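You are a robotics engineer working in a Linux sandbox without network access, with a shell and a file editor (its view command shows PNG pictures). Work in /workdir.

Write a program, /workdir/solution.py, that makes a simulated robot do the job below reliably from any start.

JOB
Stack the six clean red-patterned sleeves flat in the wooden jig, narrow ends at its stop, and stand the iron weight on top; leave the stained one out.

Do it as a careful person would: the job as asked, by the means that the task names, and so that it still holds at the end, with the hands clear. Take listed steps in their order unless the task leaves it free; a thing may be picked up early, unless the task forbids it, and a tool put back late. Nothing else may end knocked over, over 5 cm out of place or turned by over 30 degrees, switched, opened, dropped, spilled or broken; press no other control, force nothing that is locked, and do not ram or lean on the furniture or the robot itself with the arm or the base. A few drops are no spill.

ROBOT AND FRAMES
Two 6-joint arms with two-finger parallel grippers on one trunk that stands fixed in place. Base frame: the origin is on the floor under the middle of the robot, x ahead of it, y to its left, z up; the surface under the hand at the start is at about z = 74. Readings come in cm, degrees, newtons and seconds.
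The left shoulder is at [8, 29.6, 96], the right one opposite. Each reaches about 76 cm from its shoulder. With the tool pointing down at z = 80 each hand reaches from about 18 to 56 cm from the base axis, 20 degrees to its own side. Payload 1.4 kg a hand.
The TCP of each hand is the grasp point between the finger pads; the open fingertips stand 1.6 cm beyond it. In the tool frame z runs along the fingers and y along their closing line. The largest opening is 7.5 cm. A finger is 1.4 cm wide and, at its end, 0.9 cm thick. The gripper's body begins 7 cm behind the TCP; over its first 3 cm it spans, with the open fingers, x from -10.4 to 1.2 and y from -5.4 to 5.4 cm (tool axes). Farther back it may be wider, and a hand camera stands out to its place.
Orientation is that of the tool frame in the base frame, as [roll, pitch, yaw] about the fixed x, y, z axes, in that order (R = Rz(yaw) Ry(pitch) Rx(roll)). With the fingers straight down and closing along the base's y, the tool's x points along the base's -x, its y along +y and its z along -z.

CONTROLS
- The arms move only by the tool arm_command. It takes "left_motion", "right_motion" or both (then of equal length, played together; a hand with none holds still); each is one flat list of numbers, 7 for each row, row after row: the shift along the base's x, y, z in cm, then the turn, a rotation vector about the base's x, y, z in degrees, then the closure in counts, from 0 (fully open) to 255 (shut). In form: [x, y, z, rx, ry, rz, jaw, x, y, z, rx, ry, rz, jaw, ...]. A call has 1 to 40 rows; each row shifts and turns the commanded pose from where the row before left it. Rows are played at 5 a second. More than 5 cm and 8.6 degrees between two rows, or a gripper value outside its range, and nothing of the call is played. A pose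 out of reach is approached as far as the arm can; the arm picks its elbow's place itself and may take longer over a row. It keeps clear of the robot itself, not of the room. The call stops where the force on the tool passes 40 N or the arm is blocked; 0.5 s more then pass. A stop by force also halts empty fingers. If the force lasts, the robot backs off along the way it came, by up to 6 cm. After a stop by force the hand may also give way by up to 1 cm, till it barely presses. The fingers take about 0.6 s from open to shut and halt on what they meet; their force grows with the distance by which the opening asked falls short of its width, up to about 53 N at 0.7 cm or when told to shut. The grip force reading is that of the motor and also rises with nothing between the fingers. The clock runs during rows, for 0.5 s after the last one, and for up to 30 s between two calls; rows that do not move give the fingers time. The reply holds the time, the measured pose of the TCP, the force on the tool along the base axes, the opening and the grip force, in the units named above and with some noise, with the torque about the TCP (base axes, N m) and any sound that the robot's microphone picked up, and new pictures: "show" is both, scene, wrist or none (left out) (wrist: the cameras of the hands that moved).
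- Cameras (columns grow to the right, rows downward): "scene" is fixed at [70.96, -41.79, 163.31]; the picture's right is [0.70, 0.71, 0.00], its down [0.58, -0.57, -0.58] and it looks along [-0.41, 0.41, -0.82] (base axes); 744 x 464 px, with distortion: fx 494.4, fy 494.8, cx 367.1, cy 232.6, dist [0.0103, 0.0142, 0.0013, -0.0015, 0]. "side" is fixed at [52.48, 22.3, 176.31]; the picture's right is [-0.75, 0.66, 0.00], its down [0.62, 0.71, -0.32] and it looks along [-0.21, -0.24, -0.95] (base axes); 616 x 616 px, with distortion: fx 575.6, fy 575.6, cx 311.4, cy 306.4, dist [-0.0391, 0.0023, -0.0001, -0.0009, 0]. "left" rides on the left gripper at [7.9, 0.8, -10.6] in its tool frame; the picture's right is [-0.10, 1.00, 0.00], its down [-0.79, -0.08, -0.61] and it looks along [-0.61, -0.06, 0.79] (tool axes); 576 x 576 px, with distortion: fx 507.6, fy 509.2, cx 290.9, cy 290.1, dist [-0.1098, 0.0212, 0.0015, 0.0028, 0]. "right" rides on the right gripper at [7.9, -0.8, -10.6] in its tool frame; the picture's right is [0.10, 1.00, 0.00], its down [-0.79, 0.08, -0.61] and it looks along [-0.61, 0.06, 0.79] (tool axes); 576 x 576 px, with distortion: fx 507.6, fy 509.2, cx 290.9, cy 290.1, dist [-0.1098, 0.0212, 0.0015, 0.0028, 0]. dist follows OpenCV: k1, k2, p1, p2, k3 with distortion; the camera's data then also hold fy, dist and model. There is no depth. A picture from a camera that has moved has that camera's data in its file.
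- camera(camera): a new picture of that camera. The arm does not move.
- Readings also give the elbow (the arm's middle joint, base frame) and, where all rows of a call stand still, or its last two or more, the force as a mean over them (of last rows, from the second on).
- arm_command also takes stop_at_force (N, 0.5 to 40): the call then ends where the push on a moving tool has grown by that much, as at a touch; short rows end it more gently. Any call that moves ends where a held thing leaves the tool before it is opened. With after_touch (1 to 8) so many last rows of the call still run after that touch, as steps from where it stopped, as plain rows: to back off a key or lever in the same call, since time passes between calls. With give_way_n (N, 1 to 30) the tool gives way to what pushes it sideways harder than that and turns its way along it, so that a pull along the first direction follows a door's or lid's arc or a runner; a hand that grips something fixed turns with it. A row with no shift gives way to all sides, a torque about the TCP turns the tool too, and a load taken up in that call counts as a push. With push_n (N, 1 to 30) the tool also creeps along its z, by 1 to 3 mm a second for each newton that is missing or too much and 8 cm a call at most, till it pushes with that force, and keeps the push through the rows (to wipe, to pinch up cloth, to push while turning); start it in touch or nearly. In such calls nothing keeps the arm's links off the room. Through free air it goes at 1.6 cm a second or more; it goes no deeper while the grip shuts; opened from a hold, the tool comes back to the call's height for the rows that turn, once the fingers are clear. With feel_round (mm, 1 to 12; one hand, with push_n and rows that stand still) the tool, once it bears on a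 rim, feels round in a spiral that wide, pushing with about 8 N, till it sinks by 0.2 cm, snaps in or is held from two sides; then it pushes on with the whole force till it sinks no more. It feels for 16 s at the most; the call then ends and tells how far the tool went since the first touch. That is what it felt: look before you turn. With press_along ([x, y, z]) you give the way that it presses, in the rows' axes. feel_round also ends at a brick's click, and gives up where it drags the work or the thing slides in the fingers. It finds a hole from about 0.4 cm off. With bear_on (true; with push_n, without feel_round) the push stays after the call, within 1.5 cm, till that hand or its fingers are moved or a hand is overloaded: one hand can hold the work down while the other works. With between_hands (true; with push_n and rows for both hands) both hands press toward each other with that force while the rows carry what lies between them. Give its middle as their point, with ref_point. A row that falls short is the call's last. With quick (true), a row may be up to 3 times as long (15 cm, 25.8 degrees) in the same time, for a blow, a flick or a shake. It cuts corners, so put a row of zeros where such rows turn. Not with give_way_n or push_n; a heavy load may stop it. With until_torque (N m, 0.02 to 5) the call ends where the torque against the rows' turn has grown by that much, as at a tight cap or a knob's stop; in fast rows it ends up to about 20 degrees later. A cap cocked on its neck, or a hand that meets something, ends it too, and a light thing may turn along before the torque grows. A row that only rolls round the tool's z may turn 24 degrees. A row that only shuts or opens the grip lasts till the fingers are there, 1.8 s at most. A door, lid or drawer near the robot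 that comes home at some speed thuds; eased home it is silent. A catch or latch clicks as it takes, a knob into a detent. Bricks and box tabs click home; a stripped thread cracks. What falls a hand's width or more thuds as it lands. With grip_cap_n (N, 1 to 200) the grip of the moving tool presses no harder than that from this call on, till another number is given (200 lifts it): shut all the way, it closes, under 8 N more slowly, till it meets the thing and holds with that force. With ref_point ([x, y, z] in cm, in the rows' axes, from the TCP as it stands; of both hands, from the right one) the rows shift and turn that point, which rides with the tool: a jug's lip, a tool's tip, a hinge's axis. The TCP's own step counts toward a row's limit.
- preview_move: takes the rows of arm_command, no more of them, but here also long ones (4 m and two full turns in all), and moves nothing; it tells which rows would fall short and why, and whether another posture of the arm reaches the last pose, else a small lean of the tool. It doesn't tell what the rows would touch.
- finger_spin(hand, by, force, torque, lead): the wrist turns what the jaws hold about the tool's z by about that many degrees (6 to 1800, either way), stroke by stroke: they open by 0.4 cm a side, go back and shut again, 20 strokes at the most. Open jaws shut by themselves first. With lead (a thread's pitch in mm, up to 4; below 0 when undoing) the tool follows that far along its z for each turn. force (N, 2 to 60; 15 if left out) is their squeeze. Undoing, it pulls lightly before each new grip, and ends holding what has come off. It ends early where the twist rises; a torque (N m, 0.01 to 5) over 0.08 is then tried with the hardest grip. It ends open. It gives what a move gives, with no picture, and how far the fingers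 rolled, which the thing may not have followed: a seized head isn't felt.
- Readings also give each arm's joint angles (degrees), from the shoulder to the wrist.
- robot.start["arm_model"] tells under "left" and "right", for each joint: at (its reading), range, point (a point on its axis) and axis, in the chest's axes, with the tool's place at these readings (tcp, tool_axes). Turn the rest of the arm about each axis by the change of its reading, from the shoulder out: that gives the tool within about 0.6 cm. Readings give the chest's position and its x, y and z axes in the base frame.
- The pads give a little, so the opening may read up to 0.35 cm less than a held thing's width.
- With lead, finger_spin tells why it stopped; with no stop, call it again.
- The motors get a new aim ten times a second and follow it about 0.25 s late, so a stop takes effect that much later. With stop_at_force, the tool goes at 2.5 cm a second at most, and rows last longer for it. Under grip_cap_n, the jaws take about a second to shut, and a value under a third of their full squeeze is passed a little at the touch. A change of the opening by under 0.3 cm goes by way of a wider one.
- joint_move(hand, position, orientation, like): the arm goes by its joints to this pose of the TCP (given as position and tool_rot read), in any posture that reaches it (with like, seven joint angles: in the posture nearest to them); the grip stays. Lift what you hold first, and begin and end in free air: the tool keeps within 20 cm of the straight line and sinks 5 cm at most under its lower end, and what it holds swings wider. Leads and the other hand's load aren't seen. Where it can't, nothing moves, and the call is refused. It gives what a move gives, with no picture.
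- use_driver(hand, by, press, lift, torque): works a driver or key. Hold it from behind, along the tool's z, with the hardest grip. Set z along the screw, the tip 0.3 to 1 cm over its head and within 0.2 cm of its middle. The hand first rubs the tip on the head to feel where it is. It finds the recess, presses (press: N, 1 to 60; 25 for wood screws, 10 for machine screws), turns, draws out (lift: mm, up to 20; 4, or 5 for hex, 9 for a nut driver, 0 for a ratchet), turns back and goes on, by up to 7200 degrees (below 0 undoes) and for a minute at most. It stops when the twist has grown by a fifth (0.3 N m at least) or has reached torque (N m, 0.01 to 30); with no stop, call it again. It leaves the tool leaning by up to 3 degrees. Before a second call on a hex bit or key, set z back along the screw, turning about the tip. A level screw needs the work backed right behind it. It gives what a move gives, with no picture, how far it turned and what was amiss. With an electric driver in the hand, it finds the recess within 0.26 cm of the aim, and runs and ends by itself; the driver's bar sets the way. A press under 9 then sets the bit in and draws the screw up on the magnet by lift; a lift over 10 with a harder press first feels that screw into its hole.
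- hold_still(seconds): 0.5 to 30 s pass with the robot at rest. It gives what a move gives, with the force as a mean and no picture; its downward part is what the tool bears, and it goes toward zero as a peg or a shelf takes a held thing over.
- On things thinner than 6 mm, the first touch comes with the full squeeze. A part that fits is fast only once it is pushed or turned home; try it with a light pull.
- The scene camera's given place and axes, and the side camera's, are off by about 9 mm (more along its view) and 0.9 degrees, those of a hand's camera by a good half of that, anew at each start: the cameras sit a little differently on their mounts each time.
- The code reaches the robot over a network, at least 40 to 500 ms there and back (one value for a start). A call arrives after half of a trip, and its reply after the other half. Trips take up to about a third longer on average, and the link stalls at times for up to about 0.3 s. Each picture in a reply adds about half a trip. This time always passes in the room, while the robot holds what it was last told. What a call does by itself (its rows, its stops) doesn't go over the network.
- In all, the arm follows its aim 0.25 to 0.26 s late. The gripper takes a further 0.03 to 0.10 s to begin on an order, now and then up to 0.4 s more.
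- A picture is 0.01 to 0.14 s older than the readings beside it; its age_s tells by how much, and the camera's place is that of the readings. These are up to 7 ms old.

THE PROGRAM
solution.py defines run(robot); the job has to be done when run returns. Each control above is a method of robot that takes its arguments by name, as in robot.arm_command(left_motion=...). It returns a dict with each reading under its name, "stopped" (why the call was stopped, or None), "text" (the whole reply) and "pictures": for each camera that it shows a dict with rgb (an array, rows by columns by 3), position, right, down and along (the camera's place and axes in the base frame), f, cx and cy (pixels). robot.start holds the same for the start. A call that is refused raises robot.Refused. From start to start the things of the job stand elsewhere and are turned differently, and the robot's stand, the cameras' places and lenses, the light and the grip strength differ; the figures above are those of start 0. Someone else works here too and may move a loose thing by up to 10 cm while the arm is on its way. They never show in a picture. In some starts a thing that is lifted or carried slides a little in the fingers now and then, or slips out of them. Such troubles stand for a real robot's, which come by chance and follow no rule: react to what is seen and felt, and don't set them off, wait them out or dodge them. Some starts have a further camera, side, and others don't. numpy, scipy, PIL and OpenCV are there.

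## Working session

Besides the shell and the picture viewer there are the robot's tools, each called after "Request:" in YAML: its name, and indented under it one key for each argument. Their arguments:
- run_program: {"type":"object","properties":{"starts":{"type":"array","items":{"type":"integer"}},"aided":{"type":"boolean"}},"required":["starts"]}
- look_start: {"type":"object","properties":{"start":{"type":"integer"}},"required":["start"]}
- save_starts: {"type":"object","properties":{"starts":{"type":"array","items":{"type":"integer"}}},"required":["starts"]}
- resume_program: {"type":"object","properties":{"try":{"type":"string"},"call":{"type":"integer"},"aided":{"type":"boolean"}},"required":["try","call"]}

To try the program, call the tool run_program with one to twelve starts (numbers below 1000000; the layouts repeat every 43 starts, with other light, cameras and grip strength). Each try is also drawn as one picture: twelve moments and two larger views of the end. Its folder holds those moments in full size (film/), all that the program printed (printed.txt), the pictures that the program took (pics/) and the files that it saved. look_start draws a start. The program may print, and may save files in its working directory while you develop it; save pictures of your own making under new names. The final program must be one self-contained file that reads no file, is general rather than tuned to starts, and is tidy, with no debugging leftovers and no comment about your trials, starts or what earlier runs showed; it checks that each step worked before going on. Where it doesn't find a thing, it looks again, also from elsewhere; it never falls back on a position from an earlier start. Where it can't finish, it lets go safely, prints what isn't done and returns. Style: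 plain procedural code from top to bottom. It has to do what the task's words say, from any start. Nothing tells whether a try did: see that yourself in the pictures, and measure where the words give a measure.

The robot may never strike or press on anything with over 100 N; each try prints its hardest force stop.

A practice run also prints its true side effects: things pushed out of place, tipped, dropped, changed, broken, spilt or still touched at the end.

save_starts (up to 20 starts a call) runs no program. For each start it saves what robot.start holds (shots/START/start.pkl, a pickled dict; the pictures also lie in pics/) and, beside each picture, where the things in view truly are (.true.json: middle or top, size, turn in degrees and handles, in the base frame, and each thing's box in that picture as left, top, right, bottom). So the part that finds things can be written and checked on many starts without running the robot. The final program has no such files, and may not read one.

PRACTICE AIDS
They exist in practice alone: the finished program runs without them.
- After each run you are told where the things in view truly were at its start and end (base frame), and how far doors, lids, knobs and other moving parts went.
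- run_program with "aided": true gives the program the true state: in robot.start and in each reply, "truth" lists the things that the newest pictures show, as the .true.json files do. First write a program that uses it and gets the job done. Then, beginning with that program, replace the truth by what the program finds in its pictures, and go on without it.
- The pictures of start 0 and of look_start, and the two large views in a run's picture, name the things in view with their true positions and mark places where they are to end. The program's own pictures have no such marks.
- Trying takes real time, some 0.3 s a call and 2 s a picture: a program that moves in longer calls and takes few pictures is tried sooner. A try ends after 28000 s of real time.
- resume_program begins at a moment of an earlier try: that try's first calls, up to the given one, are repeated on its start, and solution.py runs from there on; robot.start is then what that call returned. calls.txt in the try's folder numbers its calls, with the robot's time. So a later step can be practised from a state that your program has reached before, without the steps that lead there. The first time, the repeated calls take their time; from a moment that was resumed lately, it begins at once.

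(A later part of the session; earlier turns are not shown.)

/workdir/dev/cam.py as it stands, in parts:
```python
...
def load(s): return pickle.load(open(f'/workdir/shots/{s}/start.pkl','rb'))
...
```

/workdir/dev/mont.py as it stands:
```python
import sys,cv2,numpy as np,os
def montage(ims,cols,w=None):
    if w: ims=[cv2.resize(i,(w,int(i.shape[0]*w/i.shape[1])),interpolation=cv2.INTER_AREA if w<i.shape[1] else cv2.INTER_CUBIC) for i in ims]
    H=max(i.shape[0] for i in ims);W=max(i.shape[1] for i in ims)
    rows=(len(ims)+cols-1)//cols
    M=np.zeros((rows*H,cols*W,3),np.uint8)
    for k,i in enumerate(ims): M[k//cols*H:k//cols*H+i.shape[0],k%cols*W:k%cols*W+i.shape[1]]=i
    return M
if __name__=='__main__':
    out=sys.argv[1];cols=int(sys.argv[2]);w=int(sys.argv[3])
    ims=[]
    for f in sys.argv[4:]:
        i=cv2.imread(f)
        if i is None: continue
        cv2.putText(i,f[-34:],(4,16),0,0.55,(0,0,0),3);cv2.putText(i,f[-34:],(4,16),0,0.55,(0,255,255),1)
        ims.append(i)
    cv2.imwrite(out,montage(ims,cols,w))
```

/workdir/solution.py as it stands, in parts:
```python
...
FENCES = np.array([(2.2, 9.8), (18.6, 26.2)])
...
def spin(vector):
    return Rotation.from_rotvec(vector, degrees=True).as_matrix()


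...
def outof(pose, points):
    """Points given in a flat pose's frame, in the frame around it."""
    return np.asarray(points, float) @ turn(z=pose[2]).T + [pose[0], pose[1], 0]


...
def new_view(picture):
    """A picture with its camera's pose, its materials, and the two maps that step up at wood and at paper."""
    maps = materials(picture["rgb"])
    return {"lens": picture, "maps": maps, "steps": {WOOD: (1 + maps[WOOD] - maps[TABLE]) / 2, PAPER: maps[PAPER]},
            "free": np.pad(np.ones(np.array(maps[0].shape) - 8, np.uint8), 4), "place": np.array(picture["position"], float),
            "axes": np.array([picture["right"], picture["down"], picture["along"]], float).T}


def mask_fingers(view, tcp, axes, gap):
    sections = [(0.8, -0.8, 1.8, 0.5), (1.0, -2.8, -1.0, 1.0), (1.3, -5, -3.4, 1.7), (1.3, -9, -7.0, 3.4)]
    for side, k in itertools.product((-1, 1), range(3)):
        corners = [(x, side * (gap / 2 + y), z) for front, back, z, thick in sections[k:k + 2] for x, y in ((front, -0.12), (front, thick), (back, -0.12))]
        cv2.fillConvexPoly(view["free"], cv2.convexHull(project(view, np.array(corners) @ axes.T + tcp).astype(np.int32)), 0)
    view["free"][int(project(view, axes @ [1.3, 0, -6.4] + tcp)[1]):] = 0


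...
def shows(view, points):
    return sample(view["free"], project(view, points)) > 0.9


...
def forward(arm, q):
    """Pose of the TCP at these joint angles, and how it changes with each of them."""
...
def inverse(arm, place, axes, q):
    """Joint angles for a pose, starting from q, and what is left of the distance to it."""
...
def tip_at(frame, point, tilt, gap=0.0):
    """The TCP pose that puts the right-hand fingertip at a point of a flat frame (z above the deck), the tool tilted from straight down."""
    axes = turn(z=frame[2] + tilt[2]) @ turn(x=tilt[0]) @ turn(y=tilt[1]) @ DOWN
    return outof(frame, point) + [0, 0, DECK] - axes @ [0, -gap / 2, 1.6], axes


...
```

```bash
cd /workdir; cat dev/show.sh; ls runs | tail -8; ls runs/060_start15 | tail -60; sh dev/show.sh 060_start15 220 | awk '/SLEEVE 6/,0' | cut -c1-230 | head -150
```

```text
# usage: show.sh run [width]
grep -v "dump\|^  mv.*gap [0-9.]* $" /workdir/runs/$1*/log.txt -h | sed 's/  */ /g; s/np.float64//g; s/, .foot_top_z.*}//' | cut -c1-${2:-200}
055_start15
056_start15
057_start15
058_start15
059_start15
060_start15
060_start16
060_start22
d44.pkl
d45.pkl
d46.pkl
d47.pkl
d48.pkl
d49.pkl
d50.pkl
film
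film.png
log.txt
pics
printed.txt
solution.py
v01_sleeve0.jpg
v02_check.jpg
v03_check.jpg
v04_sleeve1.jpg
v05_check.jpg
v06_sleeve2.jpg
v07_sleeve2.jpg
v08_sleeve2.jpg
v09_sleeve3.jpg
v10_sleeve3.jpg
v11_sleeve3.jpg
v12_check.jpg
v13_sleeve4.jpg
v14_sleeve4.jpg
v15_sleeve4.jpg
v16_sleeve4.jpg
v17_check.jpg
v18_sleeve5.jpg
v19_sleeve5.jpg
v20_sleeve5.jpg
v21_sleeve5.jpg
v22_sleeve5.jpg
v23_check.jpg
v24_sleeve6.jpg
v25_sleeve6.jpg
v26_sleeve6.jpg
v27_sleeve6.jpg
v28_sleeve6.jpg
v29_sleeve6.jpg
v30_check.jpg
v31_check.jpg
v32_sleeve2.jpg
v33_sleeve2.jpg
v34_sleeve2.jpg
v35_weight.jpg
v36_weight.jpg
v37_weight.jpg
v38_weight.jpg
v39_weight.jpg
v40_weight.jpg
v41_weight.jpg
v42_weight.jpg
v43_weight.jpg
v44_weight.jpg
v45_weight.jpg
v46_weight.jpg
v47_weight.jpg
SLEEVE 6
 cam [ 0. 0. -0.] [ 1.49 -0.76 0.01 -0.19 -0.9 0.11] 222 1.0
 sleeve 6 [-0.2 58.47 0.77] [ 0.01 0.01 -0.08 -0.03 -0.13 -0.01] 255 [1.01 0.99] blot 0.0
 drag [-0.71 -9.19 -0.77] [11.48 -1.5 0. ] (0, -8, (-30.266402127449705))
 touch [ 0.03 -0.15 -0.36] -1.072165379807987
 short [-0.22 -1.53 -0. ] [ 0.1 4.7 11. ]
 short [-1.19 -0.85 -0. ] [2.8 4.8 8.2]
 short [-1.32 0.11 -0. ] [ 2.4 4.8 10. ]
 short [-1.06 -0.06 -0. ] [ 4.6 1.5 13.2]
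 TRUE dragged s[-1. 15.4 0.4] z0.1 [-0.2 46.6 15.4] z0.1
 cam [ 0. 0. -0.] [-0.17 -0.02 -0.14 0.36 0.01 -0.07] 312 1.0
 sleeve 6 [-0.35 46.55 15.51] [ 0.03 0.42 0.01 -0.1 0.1 -0.04] 387 [1.02 1. ] blot 0.0
 drag [ -2.37 -5.73 -15.51] [18.88 -1.45 0. ] (0, -8, (-15.014667227436455))
 touch [ 0.03 -0.11 -0.65] -1.072165379807987
 short [-0.32 -1.41 -0. ] [ 2.4 5.6 12.2]
 short [-1.21 -0.13 -0. ] [1.7 4.5 9. ]
 short [-1.96 0.72 -0. ] [5.7 1.9 0.9]
 short [-1.75 0.41 -0. ] [ 9.8 -1.1 -0.4]
 TRUE dragged s[-1. 15.4 0.4] z0.1 [ 0.8 37.4 9.4] z0.4
 cam [ 0. 0. -0.] [-0.26 -0.09 -0.07 0.39 -0.14 0.07] 289 0.98
 sleeve 6 [ 0.64 37.01 9.22] [ 0.02 -0.01 -0.08 0.08 -0.07 0.05] 339 [1.02 0.93] blot 0.0
 drag [-1.73 -6.32 -9.22] [17.7 -1.48 0. ] (0, -8, (-18.656249561898523))
 touch [-0.23 -0.01 -0.57] -1.072165379807987
 short [-0.27 -0.91 -0. ] [-2. 3.3 13.3]
 short [-0.42 -0.73 -0. ] [-1.5 5.1 13.7]
 short [-0.67 0.61 -0. ] [-4.7 5.8 9.5]
 short [-0.69 0.34 -0. ] [ 4.4 -0.2 14. ]
 TRUE dragged s[-1. 15.4 0.4] z0.1 [ 0.8 30.9 0.4] z0.3
 cam [ 0. 0. -0.] [-0.14 0.84 0.09 0.62 0.18 0.32] 198 0.99
 sleeve 6 [ 0.56 30.95 0.41] [-0.02 0.2 0.02 -0.21 -0.08 -0.08] 243 [0.97 0.99] blot 0.0
 cam [ 0. 0. -0.] [ 1.13 0.03 0.64 -1.76 0.24 -0.3 ] 392 1.0
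 sleeve 6 [ 0.33 31.61 -0.62] [ 0.01 -0.46 0.14 0.14 0.39 0.13] 426 [1. 0.95] blot 0.0
 HELD before tip [10.3 22.6 9.6] NF [ 0.8 33.7 0. ] NN [ 0.8 28.1 0. ] WN [27.6 25.1 -0.1] WF [27.4 37.1 -0.1] C [14.4 31. 0.1]
 touch [ 0.2 0.41 -0.54] -1.4
 slid [ 0.59 -1.01 0.21]
 slid [ 0.26 -0.82 0.07]
 slid [-0.33 0.43 0.44]
 slid [-0.08 1.64 0.25]
 shut 15.03 [14.9 -2.26 1.68] 0.03
 cam [ 0. 0. -0.] [ 0.07 0.03 -0.36 -0.39 -0.67 -0.31] 449 0.99
 sleeve 6 [ 0.69 32.7 -2.09] [ 0. -0.58 0.13 0.24 0.37 0.27] 493 [0.99 0.96] blot 0.0
 HELD before tip [ 9.2 23.8 8.9] NF [ 1.3 35.4 0. ] NN [ 1.2 29.8 0. ] WN [27.9 26. -0.2] WF [28.2 38. -0.2] C [14.9 32.3 0. ]
 touch [ 0.06 0.08 -0.72] -1.4
 slid [ 0.33 -0.95 0.37]
 slid [ 0.06 -0.38 0.38]
 slid [-0.16 0.43 0.45]
 slid [0.04 1.43 0.1 ]
 shut 14.9 [14.58 -2.58 1.01] 0.14
 HELD low 0.14 tip [14.7 -3.3 2.9] NF [0.5 2.3 0.6] NN [ 0.6 -3. 2.6] WN [27.4 -5.9 3.2] WF [27.3 5.8 0.4] C [14.3 -0.1 1.7]
 cam [ 0. 0. -0.] [-0.31 0.29 -0.4 1.09 0.37 0.51] 102 0.89
 cam [-0.3 0. -0. ] [ 0.04 0.31 -0.45 1.3 0.61 0.78] 102 0.86
 cam [ 2. -0.5 4. ] [ 0.01 -0.01 0.23 0.64 3.2 -0.66] 95 0.92
 TRUE laid [ 0. -0.6 2.4] z0.5 [ 0.5 -0.5 0.6] z0.9 [-0.1 0. 0.2] z0.3 [-0.1 0.5 -1.9] z0.4 [ 0.1 0.6 -1.9] z0.3
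 RESYNC 9.37 ["right hand out of reach, approached as far as the arm can: row 1 (row 1: the arm would meet the robot's body; short by 0.9 cm and 2.0 degrees)"]
 cam [ 0. 0. -0.] [-1.15 -0.14 -0.3 -0.14 -2. -2.51] 127 0.74
 cam [ 0.3 -0.6 -0. ] [-1.99 0.65 -0.39 -0.5 -3.01 -3.5 ] 131 0.78
 cam [ 0. -0.5 -0. ] [-2.14 0.69 -0.48 -0.73 -3.84 -4.24] 134 0.78
 faults [0. 1.37 0. 2.53] [ 1 16 0 16] [-0.5 0.3 0.4 0.4 0.4 0.4 0.4 0.3 0.3]
 drag [-0.95 -0. 0. ] (14, 0, 0) (0, -8, (-21.57660141977227))
 touch [ 0.11 -0.09 0.57] -0.352165379807987
 short [-0.94 -0.02 -0. ] [5. 1.7 2.3]
 short [-0.75 -0.24 -0. ] [ 6.5 -1.3 6.1]
 short [ 0.04 -0.16 -0. ] [5.3 2. 1.9]
 TRUE nudged [-0.4 -0.5 0.2] z2.4 [ 0. -0.3 1.3] z0.5 [-0. 0.1 -0.2] z0.3 [ 0. 0.6 -2.4] z0.4 [-0.1 0.6 -2.1] z0.3
 cam [ 0. 0. -0.] [-1.07 -0.32 -1.49 0.09 -2.39 -1.79] 345 0.93
 faults [0.69 0.02 0.27 0.15] [12 16 13 16] [ 0. -0.1 -0.1 -0.1 -0.1 -0.1 -0.2 -0.2 -0.2]
 cam [ 0. 0. -0.] [-0.68 -0.02 -0.2 0.62 -0.21 -0.1 ] 248 0.88
 sleeve 2 [-1.16 15.51 0.32] [ 0.02 0.01 -0. -0.04 0.07 -0.02] 296 [0.91 1. ] blot 9.0625
 drag [ 0.39 7.53 -0.32] [11.99 1.5 0. ] (0, -8, (-37.04577720043314))
 touch [-0.06 0.26 -0.2 ] -1.072165379807987
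 short [ 0.02 1.19 -0. ] [-0.9 -5.3 11.8]
 short [-1.11 0.6 -0. ] [ 1.5 -5.5 5.1]
 short [-1.37 -0.46 -0. ] [ 4.4 -5. 0.4]
 TRUE dragged s[ 1.2 24.4 -4.9] z0.6
 cam [ 0. 0. -0.] [ 0.28 0.02 0.07 -0.47 0.02 0.06] 329 1.02
 sleeve 2 [ 1.05 24.49 -4.95] [ 0.02 0.05 0.03 -0.06 0.14 -0.02] 366 [1. 0.95] blot 8.625
 drag [-1.13 5.94 4.95] [10.21 1.49 0. ] (0, -8, (-24.551949072896115))
 touch [-0.29 0.18 -0.2 ] -1.072165379807987
 short [-0.21 1.01 -0. ] [ 0.8 -4.4 15.4]
 short [-1.67 -0.16 -0. ] [ 0.9 -2. 3. ]
 short [-1.64 -0.36 -0. ] [ 6.4 -3.4 -0.1]
 short [-1.43 0.03 -0. ] [ 8.9 1.3 -0.3]
 TRUE dragged s[ 2.7 30.3 1.3] z0.9
 cam [ 0. 0. -0.] [ 0.29 0.01 0.18 -0.04 0.3 0.08] 332 1.02
 sleeve 2 [ 2.06 30.28 2.05] [-0. 0.09 0.09 -0.02 0.14 0. ] 378 [1.02 0.86] blot 9.6875
 scene weight [55.03 -6.65 74. ] 0.7955084711627982 False [36.13 2.67 74. ]
 WEIGHT [55.2 -6.8 76.3] jig [35.35 2.7 76.3 ] {'tilt': 0 
 plan right 25 3 [55.03 -6.65 74. ] [25.45 38.02]
 knob [-1.4 0.7 0. ] 0.77 [ 0.16 1.74 -2.09] 0.98
 plan right 25 3 [55.19 -4.91 74. ] [27.01 38.02]
 knob [-0.7 0. 0. ] 0.8 [-0.61 0. 0.07] 0.98
 WEIGHT [55.2 -6.8 76.3] jig [35.35 2.7 76.3 ] {'tilt': 0 ('tcp-knob', array([-0.54, 1.84, -1.56]))
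 mv r t 503.4 err [-0.64 -0.46 -1.48] [-0.99 2.09 -0.01] F [ 0.1 0.4 -0.6] gap 0.01 stopped in row 7 (right hand): the held thing left the tool; the commanded pose is now the measured one
 RESYNC 1.67 ['stopped in row 7 (right hand): the held thing left the tool; the commanded pose is now the measured one']
 WEIGHT [53.7 -7.5 76.3] jig [33.85 2. 76.3 ] {'tilt': 0 ('tcp-knob', array([0.32, 2.08, 3.97]))
 scene weight [53.63 -7.35 74. ] 0.8062147720927011 False [34.73 1.95 74. ]
 WEIGHT [53.7 -7.5 76.3] jig [33.85 2. 76.3 ] {'tilt': 0 
 plan right 25 3 [53.63 -7.35 74. ] [25.42 38.02]
 knob [-2.1 0. 0. ] 0.78 [ 0.07 1.61 -2.01] 0.99
 plan right 25 3 [53.7 -5.74 74. ] [26.94 38.02]
 knob [-0.7 0. 0. ] 0.8 [-0.66 0.09 0.06] 0.97
 WEIGHT [53.6 -7.3 76.3] jig [33.75 2.2 76.3 ] {'tilt': 0 ('tcp-knob', array([-0.13, 1.74, -1.2 ]))
 mv r t 528.1 err [-0.21 -0.12 -0.41] [-0.3 0.52 0. ] F [1.2 0.8 0.2] gap 0.01 stopped in row 7 (right hand): the held thing left the tool; the commanded pose is now the measured one
 RESYNC 0.47 ['stopped in row 7 (right hand): the held thing left the tool; the commanded pose is now the measured one']
 WEIGHT [52.2 -8. 76.3] jig [32.35 1.5 76.3 ] {'tilt': 0 ('tcp-knob', array([1.06, 2.32, 5.39]))
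 scene weight [52.23 -8.05 74. ] 0.8049312341136956 False [33.34 1.24 74. ]
 WEIGHT [52.2 -8. 76.3] jig [32.35 1.5 76.3 ] {'tilt': 0 
 plan right 15 3 [52.23 -8.05 74. ] [25.39 38.02]
 knob [-1.4 0.7 0. ] 0.92 [-0.13 1.9 -2.37] 0.99
 plan right 15 3 [52.11 -6.15 74. ] [27.34 38.02]
 knob [-0.7 0. 0. ] 0.83 [-0.5 -0.17 0.17] 0.99
 WEIGHT [52.2 -8. 76.3] jig [32.35 1.5 76.3 ] {'tilt': 0 ('tcp-knob', array([-0.46, 1.72, -1.55]))
 WEIGHT [51.3 -8.5 81.1] jig [31.45 1. 81.1 ] {'tilt': 3 ('tcp-knob', array([-0.04, 1.74, -1.29]))
 WEIGHT [ 33.4 -10.5 83.8] jig [13.55 -1. 83.8 ] {'tilt': 3 ('tcp-knob', array([-0.04, 1.68, -0.21]))
 WEIGHT [ 33.4 -10.3 81.3] jig [13.55 -0.8 81.3 ] {'tilt': 3 ('tcp-knob', array([-0.15, 1.65, -0.36]))
 WEIGHT [ 33.4 -10.4 80.2] jig [13.55 -0.9 80.2 ] {'tilt': 3 ('tcp-knob', array([-0.22, 1.68, -0.34]))
 WEIGHT [ 31.5 -11.8 77.7] jig [11.65 -2.3 77.7 ] {'tilt': 3 ('tcp-knob', array([ 1.19, 2.48, -0.34]))
 mv r t 570.9 err [0.09 0.13 0.06] [ 0.2 -0.23 0.1 ] F [-0.4 -0.6 -0.4] gap 0.01 stopped in row 1 (right hand): the held thing left the tool; the commanded pose is now the measured one
 RESYNC 0.16 ['stopped in row 1 (right hand): the held thing left the tool; the commanded pose is now the measured one']
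 scene weight [ 32.03 -11.85 75.8 ] 0.9183826874001699 True [13.17 -2.74 75.8 ]
 WEIGHT [ 31.5 -11.8 77.7] jig [11.65 -2.3 77.7 ] {'tilt': 2 
 plan right 15 3 [ 32.03 -11.85 75.8 ] [34.86 38.02]
 knob [-1.4 0.7 0. ] 0.96 [-0.9 1.31 -1.17] 0.97
 plan right 15 3 [ 31.14 -10.54 75.8 ] [37.72 38.02]
 knob [0. 0.7 0. ] 0.87 [-0.33 0.02 -0.12] 0.96
 WEIGHT [ 31.4 -11.7 77.7] jig [11.55 -2.2 77.7 ] {'tilt': 1 ('tcp-knob', array([-0.37, 1.33, -0.14]))
 WEIGHT [ 30.8 -12.1 84. ] jig [10.95 -2.6 84. ] {'tilt': 1 ('tcp-knob', array([-0.12, 1.4 , -0.15]))
 WEIGHT [32.2 -9. 81.5] jig [12.35 0.5 81.5 ] {'tilt': 1 ('tcp-knob', array([-0.35, 1.52, -0.3 ]))
 WEIGHT [32.1 -9. 80.1] jig [12.25 0.5 80.1 ] {'tilt': 1 ('tcp-knob', array([-0.45, 1.36, -0.34]))
 WEIGHT [32.6 -8.6 79.1] jig [12.75 0.9 79.1 ] {'tilt': 1 ('tcp-knob', array([-0.48, 1.36, -0.38]))
 WEIGHT [31.5 -9.6 77.8] jig [11.65 -0.1 77.8 ] {'tilt': 1 ('tcp-knob', array([-0.4 , 1.45, -0.55]))
 scene weight [ 31.43 -10.05 75.8 ] 0.9252963647395558 True [12.56 -0.94 75.8 ]
 WEIGHT [31.2 -9.8 77.8] jig [11.35 -0.3 77.8 ] {'tilt': 0 
 TRUE end [-0.3 -0.5 0.4] z2.4 [ 0.1 -0.3 1.7] z0.5 [ 0. -0.1 1.3] z0.4 [-0. 0.1 0.4] z0.3 [ 0.1 0.6 -1.7] z0.4
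```

```bash
cd /workdir; ls runs/060_start15/film; python3 dev/mont.py dev/a.png 2 700 runs/060_start15/v23_check.jpg runs/060_start15/v30_check.jpg runs/060_start15/v31_check.jpg runs/060_start15/v45_weight.jpg
```

```text
00_0s.png
01_51s.png
02_101s.png
03_183s.png
04_287s.png
05_440s.png
06_513s.png
07_538s.png
08_558s.png
09_591s.png
10_598s.png
11_613s.png
```

View /workdir/dev/a.png

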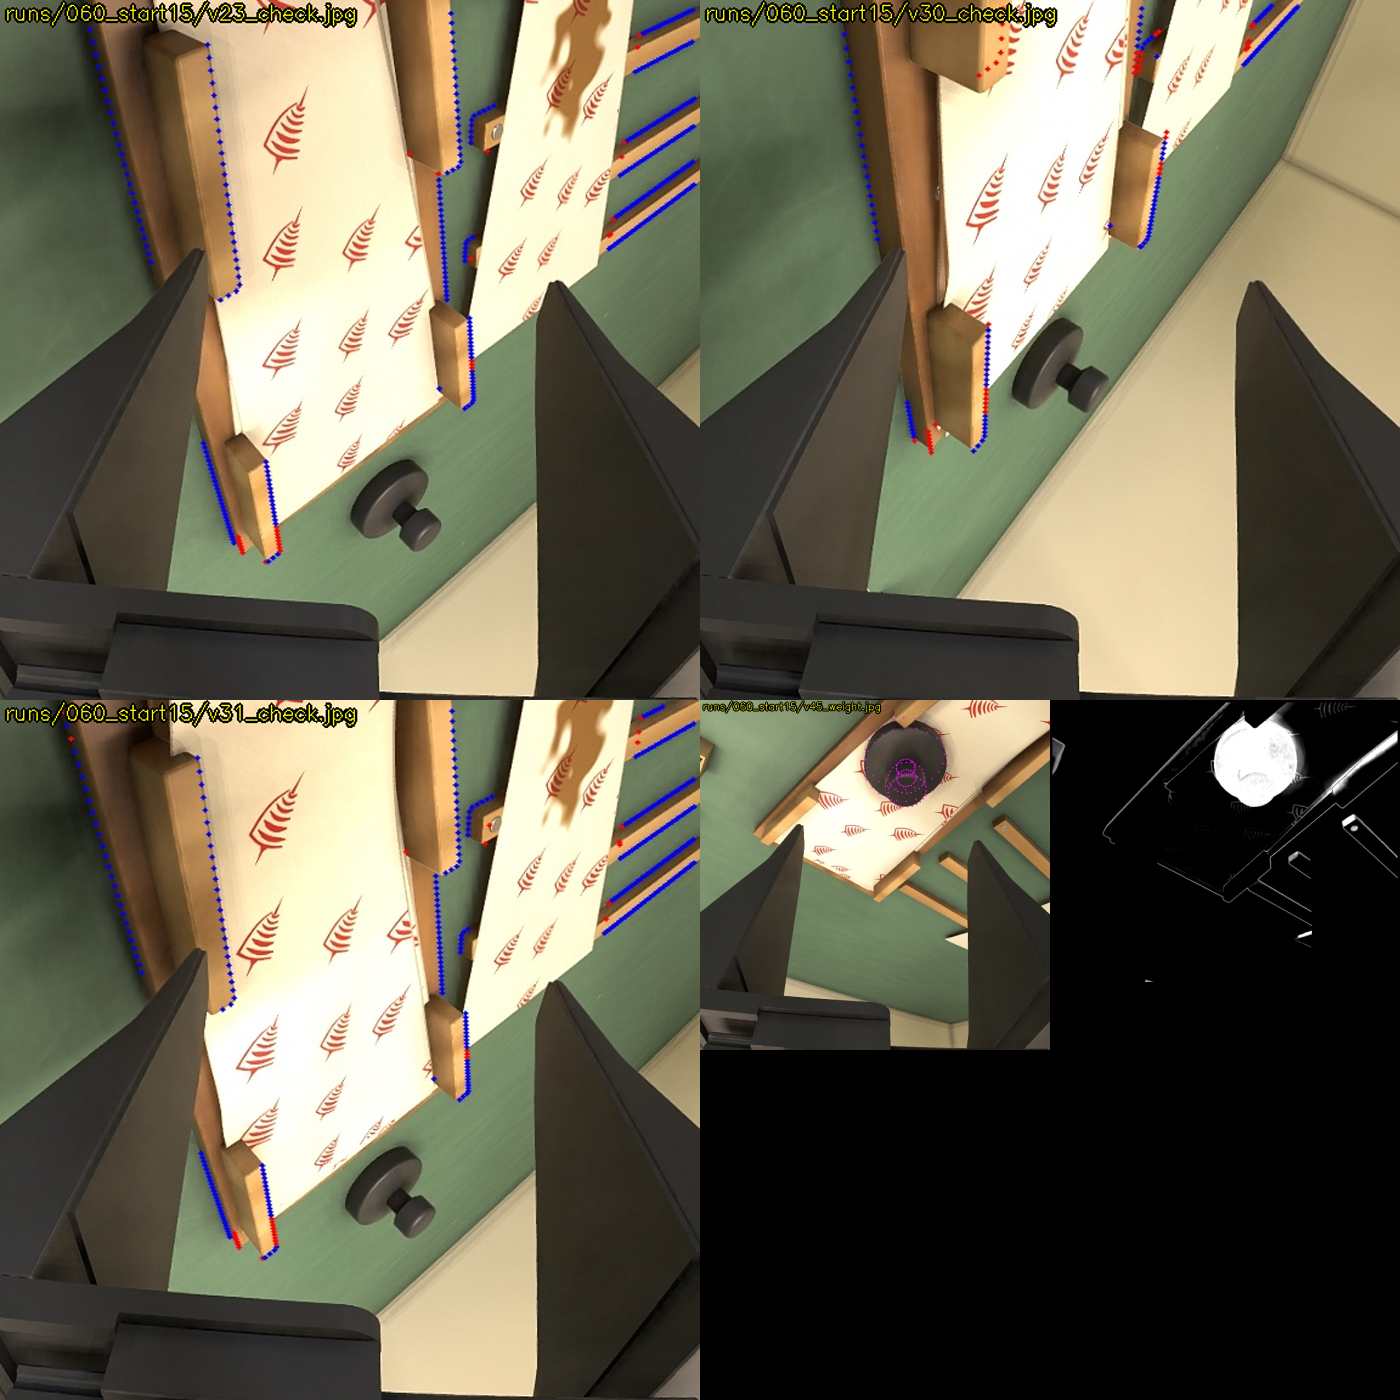

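```bash
cd /workdir; ls runs/060_start15/pics | tail -30; python3 - <<'E'
import cv2,glob
fs=sorted(glob.glob('runs/060_start15/film/*.png'))
im=cv2.imread(fs[-1]); print(im.shape)
fs=sorted(glob.glob('runs/060_start15/pics/*scene.png'))
im=cv2.imread(fs[-1]); print(im.shape, fs[-1])
cv2.imwrite('dev/a.png',cv2.resize(im[100:350,200:520],None,fx=4,fy=4,interpolation=cv2.INTER_CUBIC))
E
```

```text
394_scene.json
394_scene.png
405_scene.json
405_scene.png
410_scene.json
410_scene.png
411_scene.json
411_scene.png
413_right.json
413_right.png
414_right.json
414_right.png
419_scene.json
419_scene.png
421_scene.json
421_scene.png
423_scene.json
423_scene.png
425_scene.json
425_scene.png
427_scene.json
427_scene.png
434_scene.json
434_scene.png
439_scene.json
439_scene.png
440_scene.json
440_scene.png
441_side.json
441_side.png
(400, 640, 3)
(464, 744, 3) runs/060_start15/pics/440_scene.png
```

View /workdir/dev/a.png

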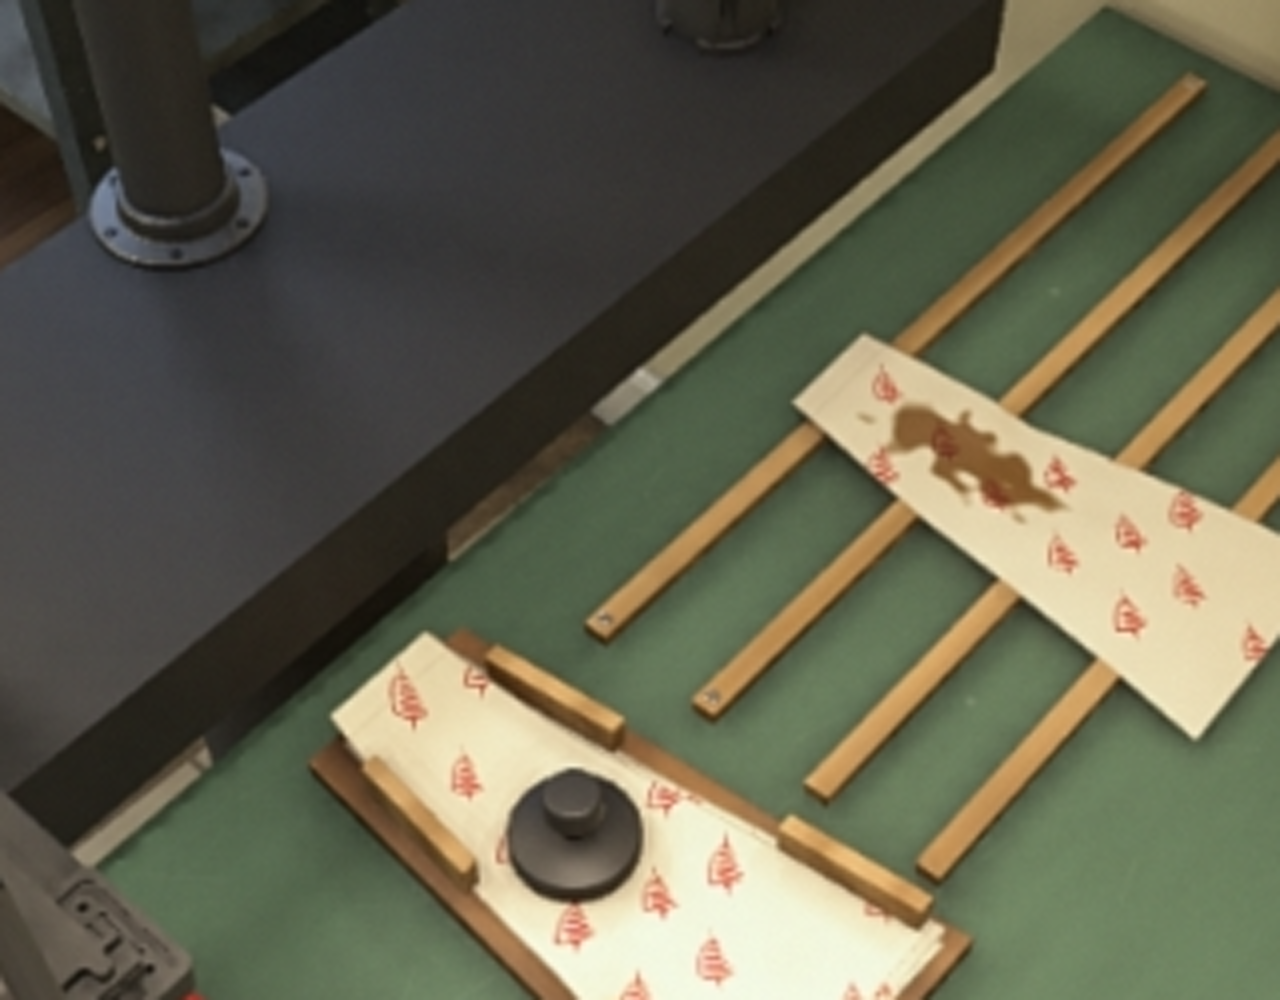

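```bash
cd /workdir; cat > dev/stiff.py <<'E'
import sys,glob,pickle,numpy as np
sys.path.insert(0,'/workdir')
import solution as S
A=[];B=[]
for f in sorted(glob.glob('runs/0[56]*/d*.pkl')):
    a,j=pickle.load(open(f,'rb'))
    q=a['motors']; lag=S.inverse(a,*a['aim'],q)[0]-q
    J=S.forward(a,q)[2].copy(); J[:3]=J[:3]/np.radians(1)/100
    M=np.linalg.inv(J.T)[:3]*np.radians(lag)
    A.append(M);B.append(a['force'])
A=np.concatenate(A);B=np.concatenate(B)
k=np.linalg.lstsq(A,B,rcond=None)[0]
for _ in range(3):
    r=A@k-B; w=np.abs(r)<2.5*r.std(); k=np.linalg.lstsq(A[w],B[w],rcond=None)[0]
print(len(B),k,(A@k-B)[w].std(),B.std())
E
python3 dev/stiff.py; grep -h "TRUE nudged\|  drag .*(14, 0, 0)" runs/0[3-6]*/log.txt | sed 's/  */ /g' | cut -c1-190 | tail -70
```

```text
1575 [-0.47 -4.2   0.72 -2.94 -1.03  0.21] 2.863259116790128 3.158025359034401
 TRUE nudged [ 0. -0.6 2. ] z0.3 [-0. -0.5 0.2] z0.3
 drag [-0.95 -0. 0. ] (14, 0, 0) (0, -8, np.float64(-1.0))
 TRUE nudged [-0.1 -0.5 0. ] z2.2 [-0.1 -0.5 1.9] z0.3
 drag [-0.85 -0. 0. ] (14, 0, 0) (0, -8, np.float64(-1.0))
 drag [-0.85 -0. 0. ] (14, 0, 0) (0, -8, np.float64(-21.951587140921347))
 TRUE nudged [-0.1 0.5 -1.9] z0.3
 drag [-0.95 -0. 0. ] (14, 0, 0) (0, -8, np.float64(-21.57660141977227))
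 TRUE nudged [-0.4 -0.5 0.2] z2.4 [ 0. -0.3 1.3] z0.5 [-0. 0.1 -0.2] z0.3 [ 0. 0.6 -2.4] z0.4 [-0.1 0.6 -2.1] z0.3
 TRUE nudged [0.2 0.2 0.6] z0.2 [-0.1 0.3 -0.2] z0.5 [ 0.2 0.5 -0.9] z0.5 [ 0. 0.5 -1.1] z0.5
```

```bash
cd /workdir; grep -l "TRUE nudged" runs/*/log.txt; for f in $(grep -l "TRUE nudged" runs/*/log.txt); do echo == $f; grep -v "dump\|^  mv.*gap [0-9.]* $\|cam " $f | sed 's/  */ /g; s/np.float64//g' | grep -B9 -A3 "TRUE nudged" | cut -c1-170; done | tail -120; grep -h "TRUE laid" runs/0[4-6]*/log.txt | wc -l;  grep -H "TRUE laid" runs/0[4-6]*/log.txt | grep -E "z[1-9]\." | sed 's/  */ /g' | cut -c1-200
```

```text
runs/038_start0/log.txt
runs/051_start2/log.txt
runs/060_start15/log.txt
runs/060_start22/log.txt
== runs/038_start0/log.txt
 slid [ 0.36 -0.17 0.61]
 slid [-0.04 0.36 0.12]
 slid [0.02 1.48 0.24]
 shut 15.4 [15.41 -2.42 1.47] 0.16
 HELD low tip [15.3 -3.4 2.6] NF [-0.1 0.9 0.2] NN [-0. -3.9 3. ] WN [26.8 -6. 2.9] WF [26.3 5.6 0.3] C [13.4 -0.6 1.8]
 TRUE laid [ 0.1 -1.3 2.1] z2.6 [ 0.1 -0.6 2.1] z0.3
 faults [6.8 0.01 0.13 0. ] [12 13 14 16] [ 0. -0.1 -0.1 -0.2 -0.2 -0.2 -0.1 -0.1 -0.2]
 touch [-0.04 -0.05 -1.44] -1.8
 HELD tucked tip [12.3 -4.9 0.2] NF [-0. 2.3 0.3] NN [-0. -3.3 0.3] WN [26.8 -6.4 0.3] WF [26.8 5.6 0.3] C [13.7 -0.5 0.3]
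 TRUE nudged [ 0. -0.6 2. ] z0.3 [-0. -0.5 0.2] z0.3
 faults [0. 0.01 0.08 0. ] [12 10 15 16] [-0.2 -0.2 -0.2 -0.3 -0.2 -0.2 -0.2 -0.2 -0.2]
SLEEVE 2
 sleeve 2 [ 0.07 31.09 -0.47] [ 0.07 0.24 -0.09 -0.43 0.14 -0.18] 276 [1. 1.] blot 11.0625
== runs/051_start2/log.txt
 shut 15.26 [14.87 -2.19 1.39] 0.14
 HELD low 0.14 tip [15. -3.4 2.6] NF [0.5 1.8 0.3] NN [ 0.7 -3.5 2. ] WN [27.4 -6. 2.7] WF [27.2 5.7 0.3] C [14.3 -0.4 1.4]
 TRUE laid [ 0.4 -0.6 0.4] z0.5 [ 0.1 -0.6 2.4] z0.3
 faults [0.04 0.1 0.2 0.15] [11 11 13 16] [0.3 0.3 0.3 0.3 0.3 0.3 0.3 0.3 0.3]
 drag [-0.95 -0. 0. ] (14, 0, 0) (0, -8, (-1.0))
 touch [-0.14 0.02 -0.27] -0.832165379807987
 short [-0.85 -0.04 -0. ] [ 3.8 -1.3 3.4]
 short [-0.8 -0.06 -0. ] [ 4. -2. 7.2]
 short [-0.03 -0.11 -0. ] [ 5.8 -0.8 3.3]
 TRUE nudged [-0.1 -0.5 0. ] z2.2 [-0.1 -0.5 1.9] z0.3
 faults [0.12 0.11 0.12 0.14] [12 11 13 16] [-0.2 -0.2 -0.2 -0.3 -0.3 -0.3 -0.4 -0.3 -0.4]
SLEEVE 2
 sleeve 2 [ 0.11 32.35 0.6 ] [ 0.13 -0.06 0.06 -0.42 0.8 -0.02] 116 [1.04 1.01] blot 7.8125
== runs/060_start15/log.txt
 TRUE laid [ 0.6 0.5 -2.4] z0.3
 faults [1. 0.09 0.01 0.16] [16 14 14 16] [0. 0. 0.1 0.2 0.3 0.3 0.5 0.5 0.5]
 drag [-0.85 -0. 0. ] (14, 0, 0) (0, -8, (-21.951587140921347))
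 touch [-0.02 0.23 -0.69] -0.952165379807987
 touch [ 0.08 0.14 -1.1 ] -1.452165379807987
 short [-0.7 -0.11 -0. ] [4.1 0.8 6.7]
 short [-0.61 -0.2 -0. ] [6.6 0.6 5.7]
 short [-0.11 -0.38 -0. ] [5.9 1.6 1.7]
 short [-0.08 -0.12 -0. ] [3.7 2.8 5.8]
 TRUE nudged [-0.1 0.5 -1.9] z0.3
 faults [0. 0.28 0. 0.15] [13 16 12 16] [-0.5 -0.5 -0.4 -0.4 -0.3 -0.3 -0.2 -0.1 -0.1]
SLEEVE 1
 sleeve 1 [ 0.33 23.7 -0.3 ] [ 0. 0.04 0.02 -0.18 0.06 -0.11] 113 [1.01 0.99] blot 0.0
--
 HELD low 0.14 tip [14.7 -3.3 2.9] NF [0.5 2.3 0.6] NN [ 0.6 -3. 2.6] WN [27.4 -5.9 3.2] WF [27.3 5.8 0.4] C [14.3 -0.1 1.7]
 TRUE laid [ 0. -0.6 2.4] z0.5 [ 0.5 -0.5 0.6] z0.9 [-0.1 0. 0.2] z0.3 [-0.1 0.5 -1.9] z0.4 [ 0.1 0.6 -1.9] z0.3
 RESYNC 9.37 ["right hand out of reach, approached as far as the arm can: row 1 (row 1: the arm would meet the robot's body; short by 0.9 cm and 2.0 degrees)"]
 faults [0. 1.37 0. 2.53] [ 1 16 0 16] [-0.5 0.3 0.4 0.4 0.4 0.4 0.4 0.3 0.3]
 drag [-0.95 -0. 0. ] (14, 0, 0) (0, -8, (-21.57660141977227))
 touch [ 0.11 -0.09 0.57] -0.352165379807987
 short [-0.94 -0.02 -0. ] [5. 1.7 2.3]
 short [-0.75 -0.24 -0. ] [ 6.5 -1.3 6.1]
 short [ 0.04 -0.16 -0. ] [5.3 2. 1.9]
 TRUE nudged [-0.4 -0.5 0.2] z2.4 [ 0. -0.3 1.3] z0.5 [-0. 0.1 -0.2] z0.3 [ 0. 0.6 -2.4] z0.4 [-0.1 0.6 -2.1] z0.3
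 faults [0.69 0.02 0.27 0.15] [12 16 13 16] [ 0. -0.1 -0.1 -0.1 -0.1 -0.1 -0.2 -0.2 -0.2]
 sleeve 2 [-1.16 15.51 0.32] [ 0.02 0.01 -0. -0.04 0.07 -0.02] 296 [0.91 1. ] blot 9.0625
 drag [ 0.39 7.53 -0.32] [11.99 1.5 0. ] (0, -8, (-37.04577720043314))
== runs/060_start22/log.txt
 slid [-0.02 1.43 0.22]
 shut 15.13 [15.08 -2.11 1.48] 0.15
 HELD low 0.15 tip [14.7 -3.5 2.5] NF [ 0.2 -2.8 2.2] NN [26.8 -6.6 3.5] WN [27.2 4.9 0.4] WF [0.3 2.4 0.3] C [13.9 -0.5 1.6]
 TRUE laid [ 0.2 -0.6 1.7] z0.3 [-0.1 -0.5 0.6] z0.5 [ 0.2 -0.3 -1.6] z3.0 [ 0.1 -0.3 -0.4] z0.5
 faults [ 0.71 15.83 0.17 0. ] [16 16 13 16] [3.2 2.5 1.9 1.5 0.9 0.6 0.4 0.2 0.1]
 touch [ 0.22 0.08 -1.71] -1.8
 touch [ 0.22 0.11 -2.21] -2.3
 touch [ 0.31 0.11 -2.34] -2.8
 HELD tucked tip [15.3 -5.3 -0.9] NF [0.2 3. 0.2] NN [ 0.3 -2.6 0.2] WN [27. -5.4 0.2] WF [26.9 6.6 0.2] C [13.9 0.4 0.2]
 TRUE nudged [0.2 0.2 0.6] z0.2 [-0.1 0.3 -0.2] z0.5 [ 0.2 0.5 -0.9] z0.5 [ 0. 0.5 -1.1] z0.5
 faults [0.08 0.19 0.11 0. ] [13 16 13 16] [-0.1 -0.1 0. -0.1 0. 0. 0.1 0.1 0.1]
SLEEVE 5
 sleeve 5 [-0.01 51.35 -0.62] [ 0.04 0.1 -0.04 -0.22 0.09 -0.09] 198 [1.04 1.01] blot 0.0
57
runs/046_start13/log.txt: TRUE laid [ 0.4 -0.6 -0. ] z0.6 [ 0.3 -0.4 -0. ] z1.5 [-0.1 0.1 -0.9] z0.5
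runs/046_start13/log.txt: TRUE laid [ 0.2 -0.5 0. ] z1.4 [ 0.1 -0.5 0. ] z1.4 [ 0.4 -0.5 0. ] z0.6 [-0.1 0.1 -0.9] z0.5
runs/046_start13/log.txt: TRUE laid [ 0.2 -0.6 0.3] z1.4 [ 0.1 -0.5 0. ] z1.4 [ 0.1 -0.5 0. ] z1.3 [ 0.4 -0.5 0. ] z0.6 [-0.1 0.2 -1. ] z0.5
runs/046_start13/log.txt: TRUE laid [-0. -0.5 0.4] z1.3 [ 0.2 -0.5 0. ] z1.2 [ 0.1 -0.5 0. ] z1.1 [ 0.1 -0.5 0. ] z1.1 [ 0.4 -0.5 0. ] z0.6 [-0.1 0.2 -1.1] z0.5
runs/060_start22/log.txt: TRUE laid [ 0.2 -0.6 1.7] z0.3 [-0.1 -0.5 0.6] z0.5 [ 0.2 -0.3 -1.6] z3.0 [ 0.1 -0.3 -0.4] z0.5
```

```bash
cd /workdir; cat > dev/cand.py <<'E'
import sys,glob,pickle,numpy as np
sys.path.insert(0,'/workdir')
import solution as S
a,j=pickle.load(open('runs/060_start15/d02.pkl','rb'))
pic=a['reply']['pictures']['right']; v0=S.new_view(pic); jig=np.array([19.7,-9.7,0])
rng=np.random.default_rng(0)
stop=np.array([(-0.45,y,S.FENCE_TOP) for y in np.linspace(-2.8,2.8,8)])
end=np.array([(x,y,S.DECK) for y in (-4,-2,0,2,4) for x in (26,28.5)])
x=np.linspace(*S.FENCES.T,8,axis=1)
fen=[np.array([(xx,s*(3.85+0.12*xx),S.FENCE_TOP) for xx in x[k]]) for s in (-1,1) for k in (0,1)]
for tip,tilt in [((7,-3,9),(40,0,-14)),((7,-3,9),(40,8,-14)),((7,-3,10),(40,8,-5)),((7,-3,11),(40,10,-5)),((6,-3,11),(35,8,0)),((6,-2,12),(30,8,0)),((6,-3,12),(40,8,0)),((6,-3,13),(40,10,0)),((5,-3,13),(40,12,0)),((5,-3,11),(40,12,0)),((5,-2,11),(35,12,0)),((5,-2,11),(35,10,-5)),((6,-2,12),(35,10,-5)),((6,-1,12),(30,10,-5))]:
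    place,axes=S.tip_at(jig,tip,tilt); out=[]
    for k in range(30):
        ax=S.spin(rng.normal(0,1.5,3))@axes; pl=place+rng.normal(0,0.4,3)
        view=dict(v0,free=np.pad(np.ones((568,568),np.uint8),4),place=pl+ax@a['mount'][0],axes=ax@a['mount'][1]); S.mask_fingers(view,pl,ax,7.5)
        out.append([S.shows(view,S.outof(jig,p)).mean() for p in [stop,end]+fen])
    cam=place+axes@a['mount'][0]
    t=(cam[2]-86.4)/(cam[2]-77.1)
    print(tip,tilt,'cam',cam.round(1),'x at platform',round(cam[0]+t*(18.8-cam[0]),1),np.mean(out,0).round(2),np.min(out,0).round(2))
E
python3 dev/cand.py; grep -n "robot's body" -B2 runs/060_start15/calls.txt | cut -c1-600 | head; grep -c "robot's body" runs/0[56]*/log.txt
```

```text
(7, -3, 9) (40, 0, -14) cam [ 17.6 -19.3  92.3] x at platform 18.1 [0.   1.   0.73 0.93 0.73 1.  ] [0.   1.   0.62 0.75 0.62 1.  ]
(7, -3, 9) (40, 8, -14) cam [ 19.1 -20.3  93. ] x at platform 19.0 [0.   0.9  0.69 0.5  0.88 1.  ] [0.   0.7  0.5  0.25 0.75 1.  ]
(7, -3, 10) (40, 8, -5) cam [ 20.4 -21.4  94. ] x at platform 19.7 [0.   0.68 0.79 0.05 0.99 1.  ] [0.   0.4  0.62 0.   0.88 1.  ]
(7, -3, 11) (40, 10, -5) cam [ 20.8 -21.5  95.2] x at platform 19.9 [0.   0.66 0.86 0.   0.98 1.  ] [0.   0.4  0.75 0.   0.88 1.  ]
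(6, -3, 11) (35, 8, 0) cam [ 20.2 -21.1  95.8] x at platform 19.5 [0.07 0.56 0.75 0.   1.   1.  ] [0.   0.2  0.62 0.   1.   1.  ]
(6, -2, 12) (30, 8, 0) cam [ 20.2 -19.2  97.5] x at platform 19.4 [0.17 0.64 0.84 0.   1.   1.  ] [0.   0.2  0.62 0.   1.   1.  ]
(6, -3, 12) (40, 8, 0) cam [ 20.2 -21.9  96. ] x at platform 19.5 [0.04 0.56 0.91 0.   1.   1.  ] [0.   0.4  0.75 0.   1.   1.  ]
(6, -3, 13) (40, 10, 0) cam [ 20.6 -22.   97.2] x at platform 19.6 [0.09 0.48 0.95 0.   1.   1.  ] [0.   0.2  0.75 0.   1.   1.  ]
(5, -3, 13) (40, 12, 0) cam [ 20.1 -22.1  97.3] x at platform 19.4 [0.91 0.23 0.8  0.   1.   0.99] [0.   0.   0.62 0.   1.   0.88]
(5, -3, 11) (40, 12, 0) cam [ 20.1 -22.1  95.3] x at platform 19.5 [0.87 0.12 0.65 0.   1.   0.96] [0.25 0.   0.5  0.   1.   0.75]
(5, -2, 11) (35, 12, 0) cam [ 20.1 -20.3  96.1] x at platform 19.4 [0.9  0.06 0.66 0.   1.   0.86] [0.  0.  0.5 0.  1.  0.5]
(5, -2, 11) (35, 10, -5) cam [ 18.9 -19.7  95.9] x at platform 18.9 [0.73 0.3  0.62 0.   1.   1.  ] [0.  0.1 0.5 0.  1.  1. ]
(6, -2, 12) (35, 10, -5) cam [ 19.9 -19.7  96.9] x at platform 19.3 [0.03 0.64 0.84 0.   1.   1.  ] [0.   0.4  0.75 0.   1.   1.  ]
(6, -1, 12) (30, 10, -5) cam [ 20.  -17.8  97.6] x at platform 19.3 [0.03 0.58 0.87 0.   1.   1.  ] [0.   0.4  0.75 0.   1.   1.  ]
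runs/051_start2/log.txt:0
runs/051_start4/log.txt:0
runs/052_start2/log.txt:0
runs/053_start2/log.txt:0
runs/053_start4/log.txt:0
runs/054_start11/log.txt:0
runs/054_start15/log.txt:0
runs/054_start28/log.txt:0
runs/054_start5/log.txt:0
runs/054_start8/log.txt:0
runs/054_start9/log.txt:0
runs/055_start15/log.txt:0
runs/056_start15/log.txt:0
runs/057_start15/log.txt:24
runs/058_start15/log.txt:0
runs/059_start15/log.txt:3
runs/060_start15/log.txt:1
runs/060_start16/log.txt:0
runs/060_start22/log.txt:0
```

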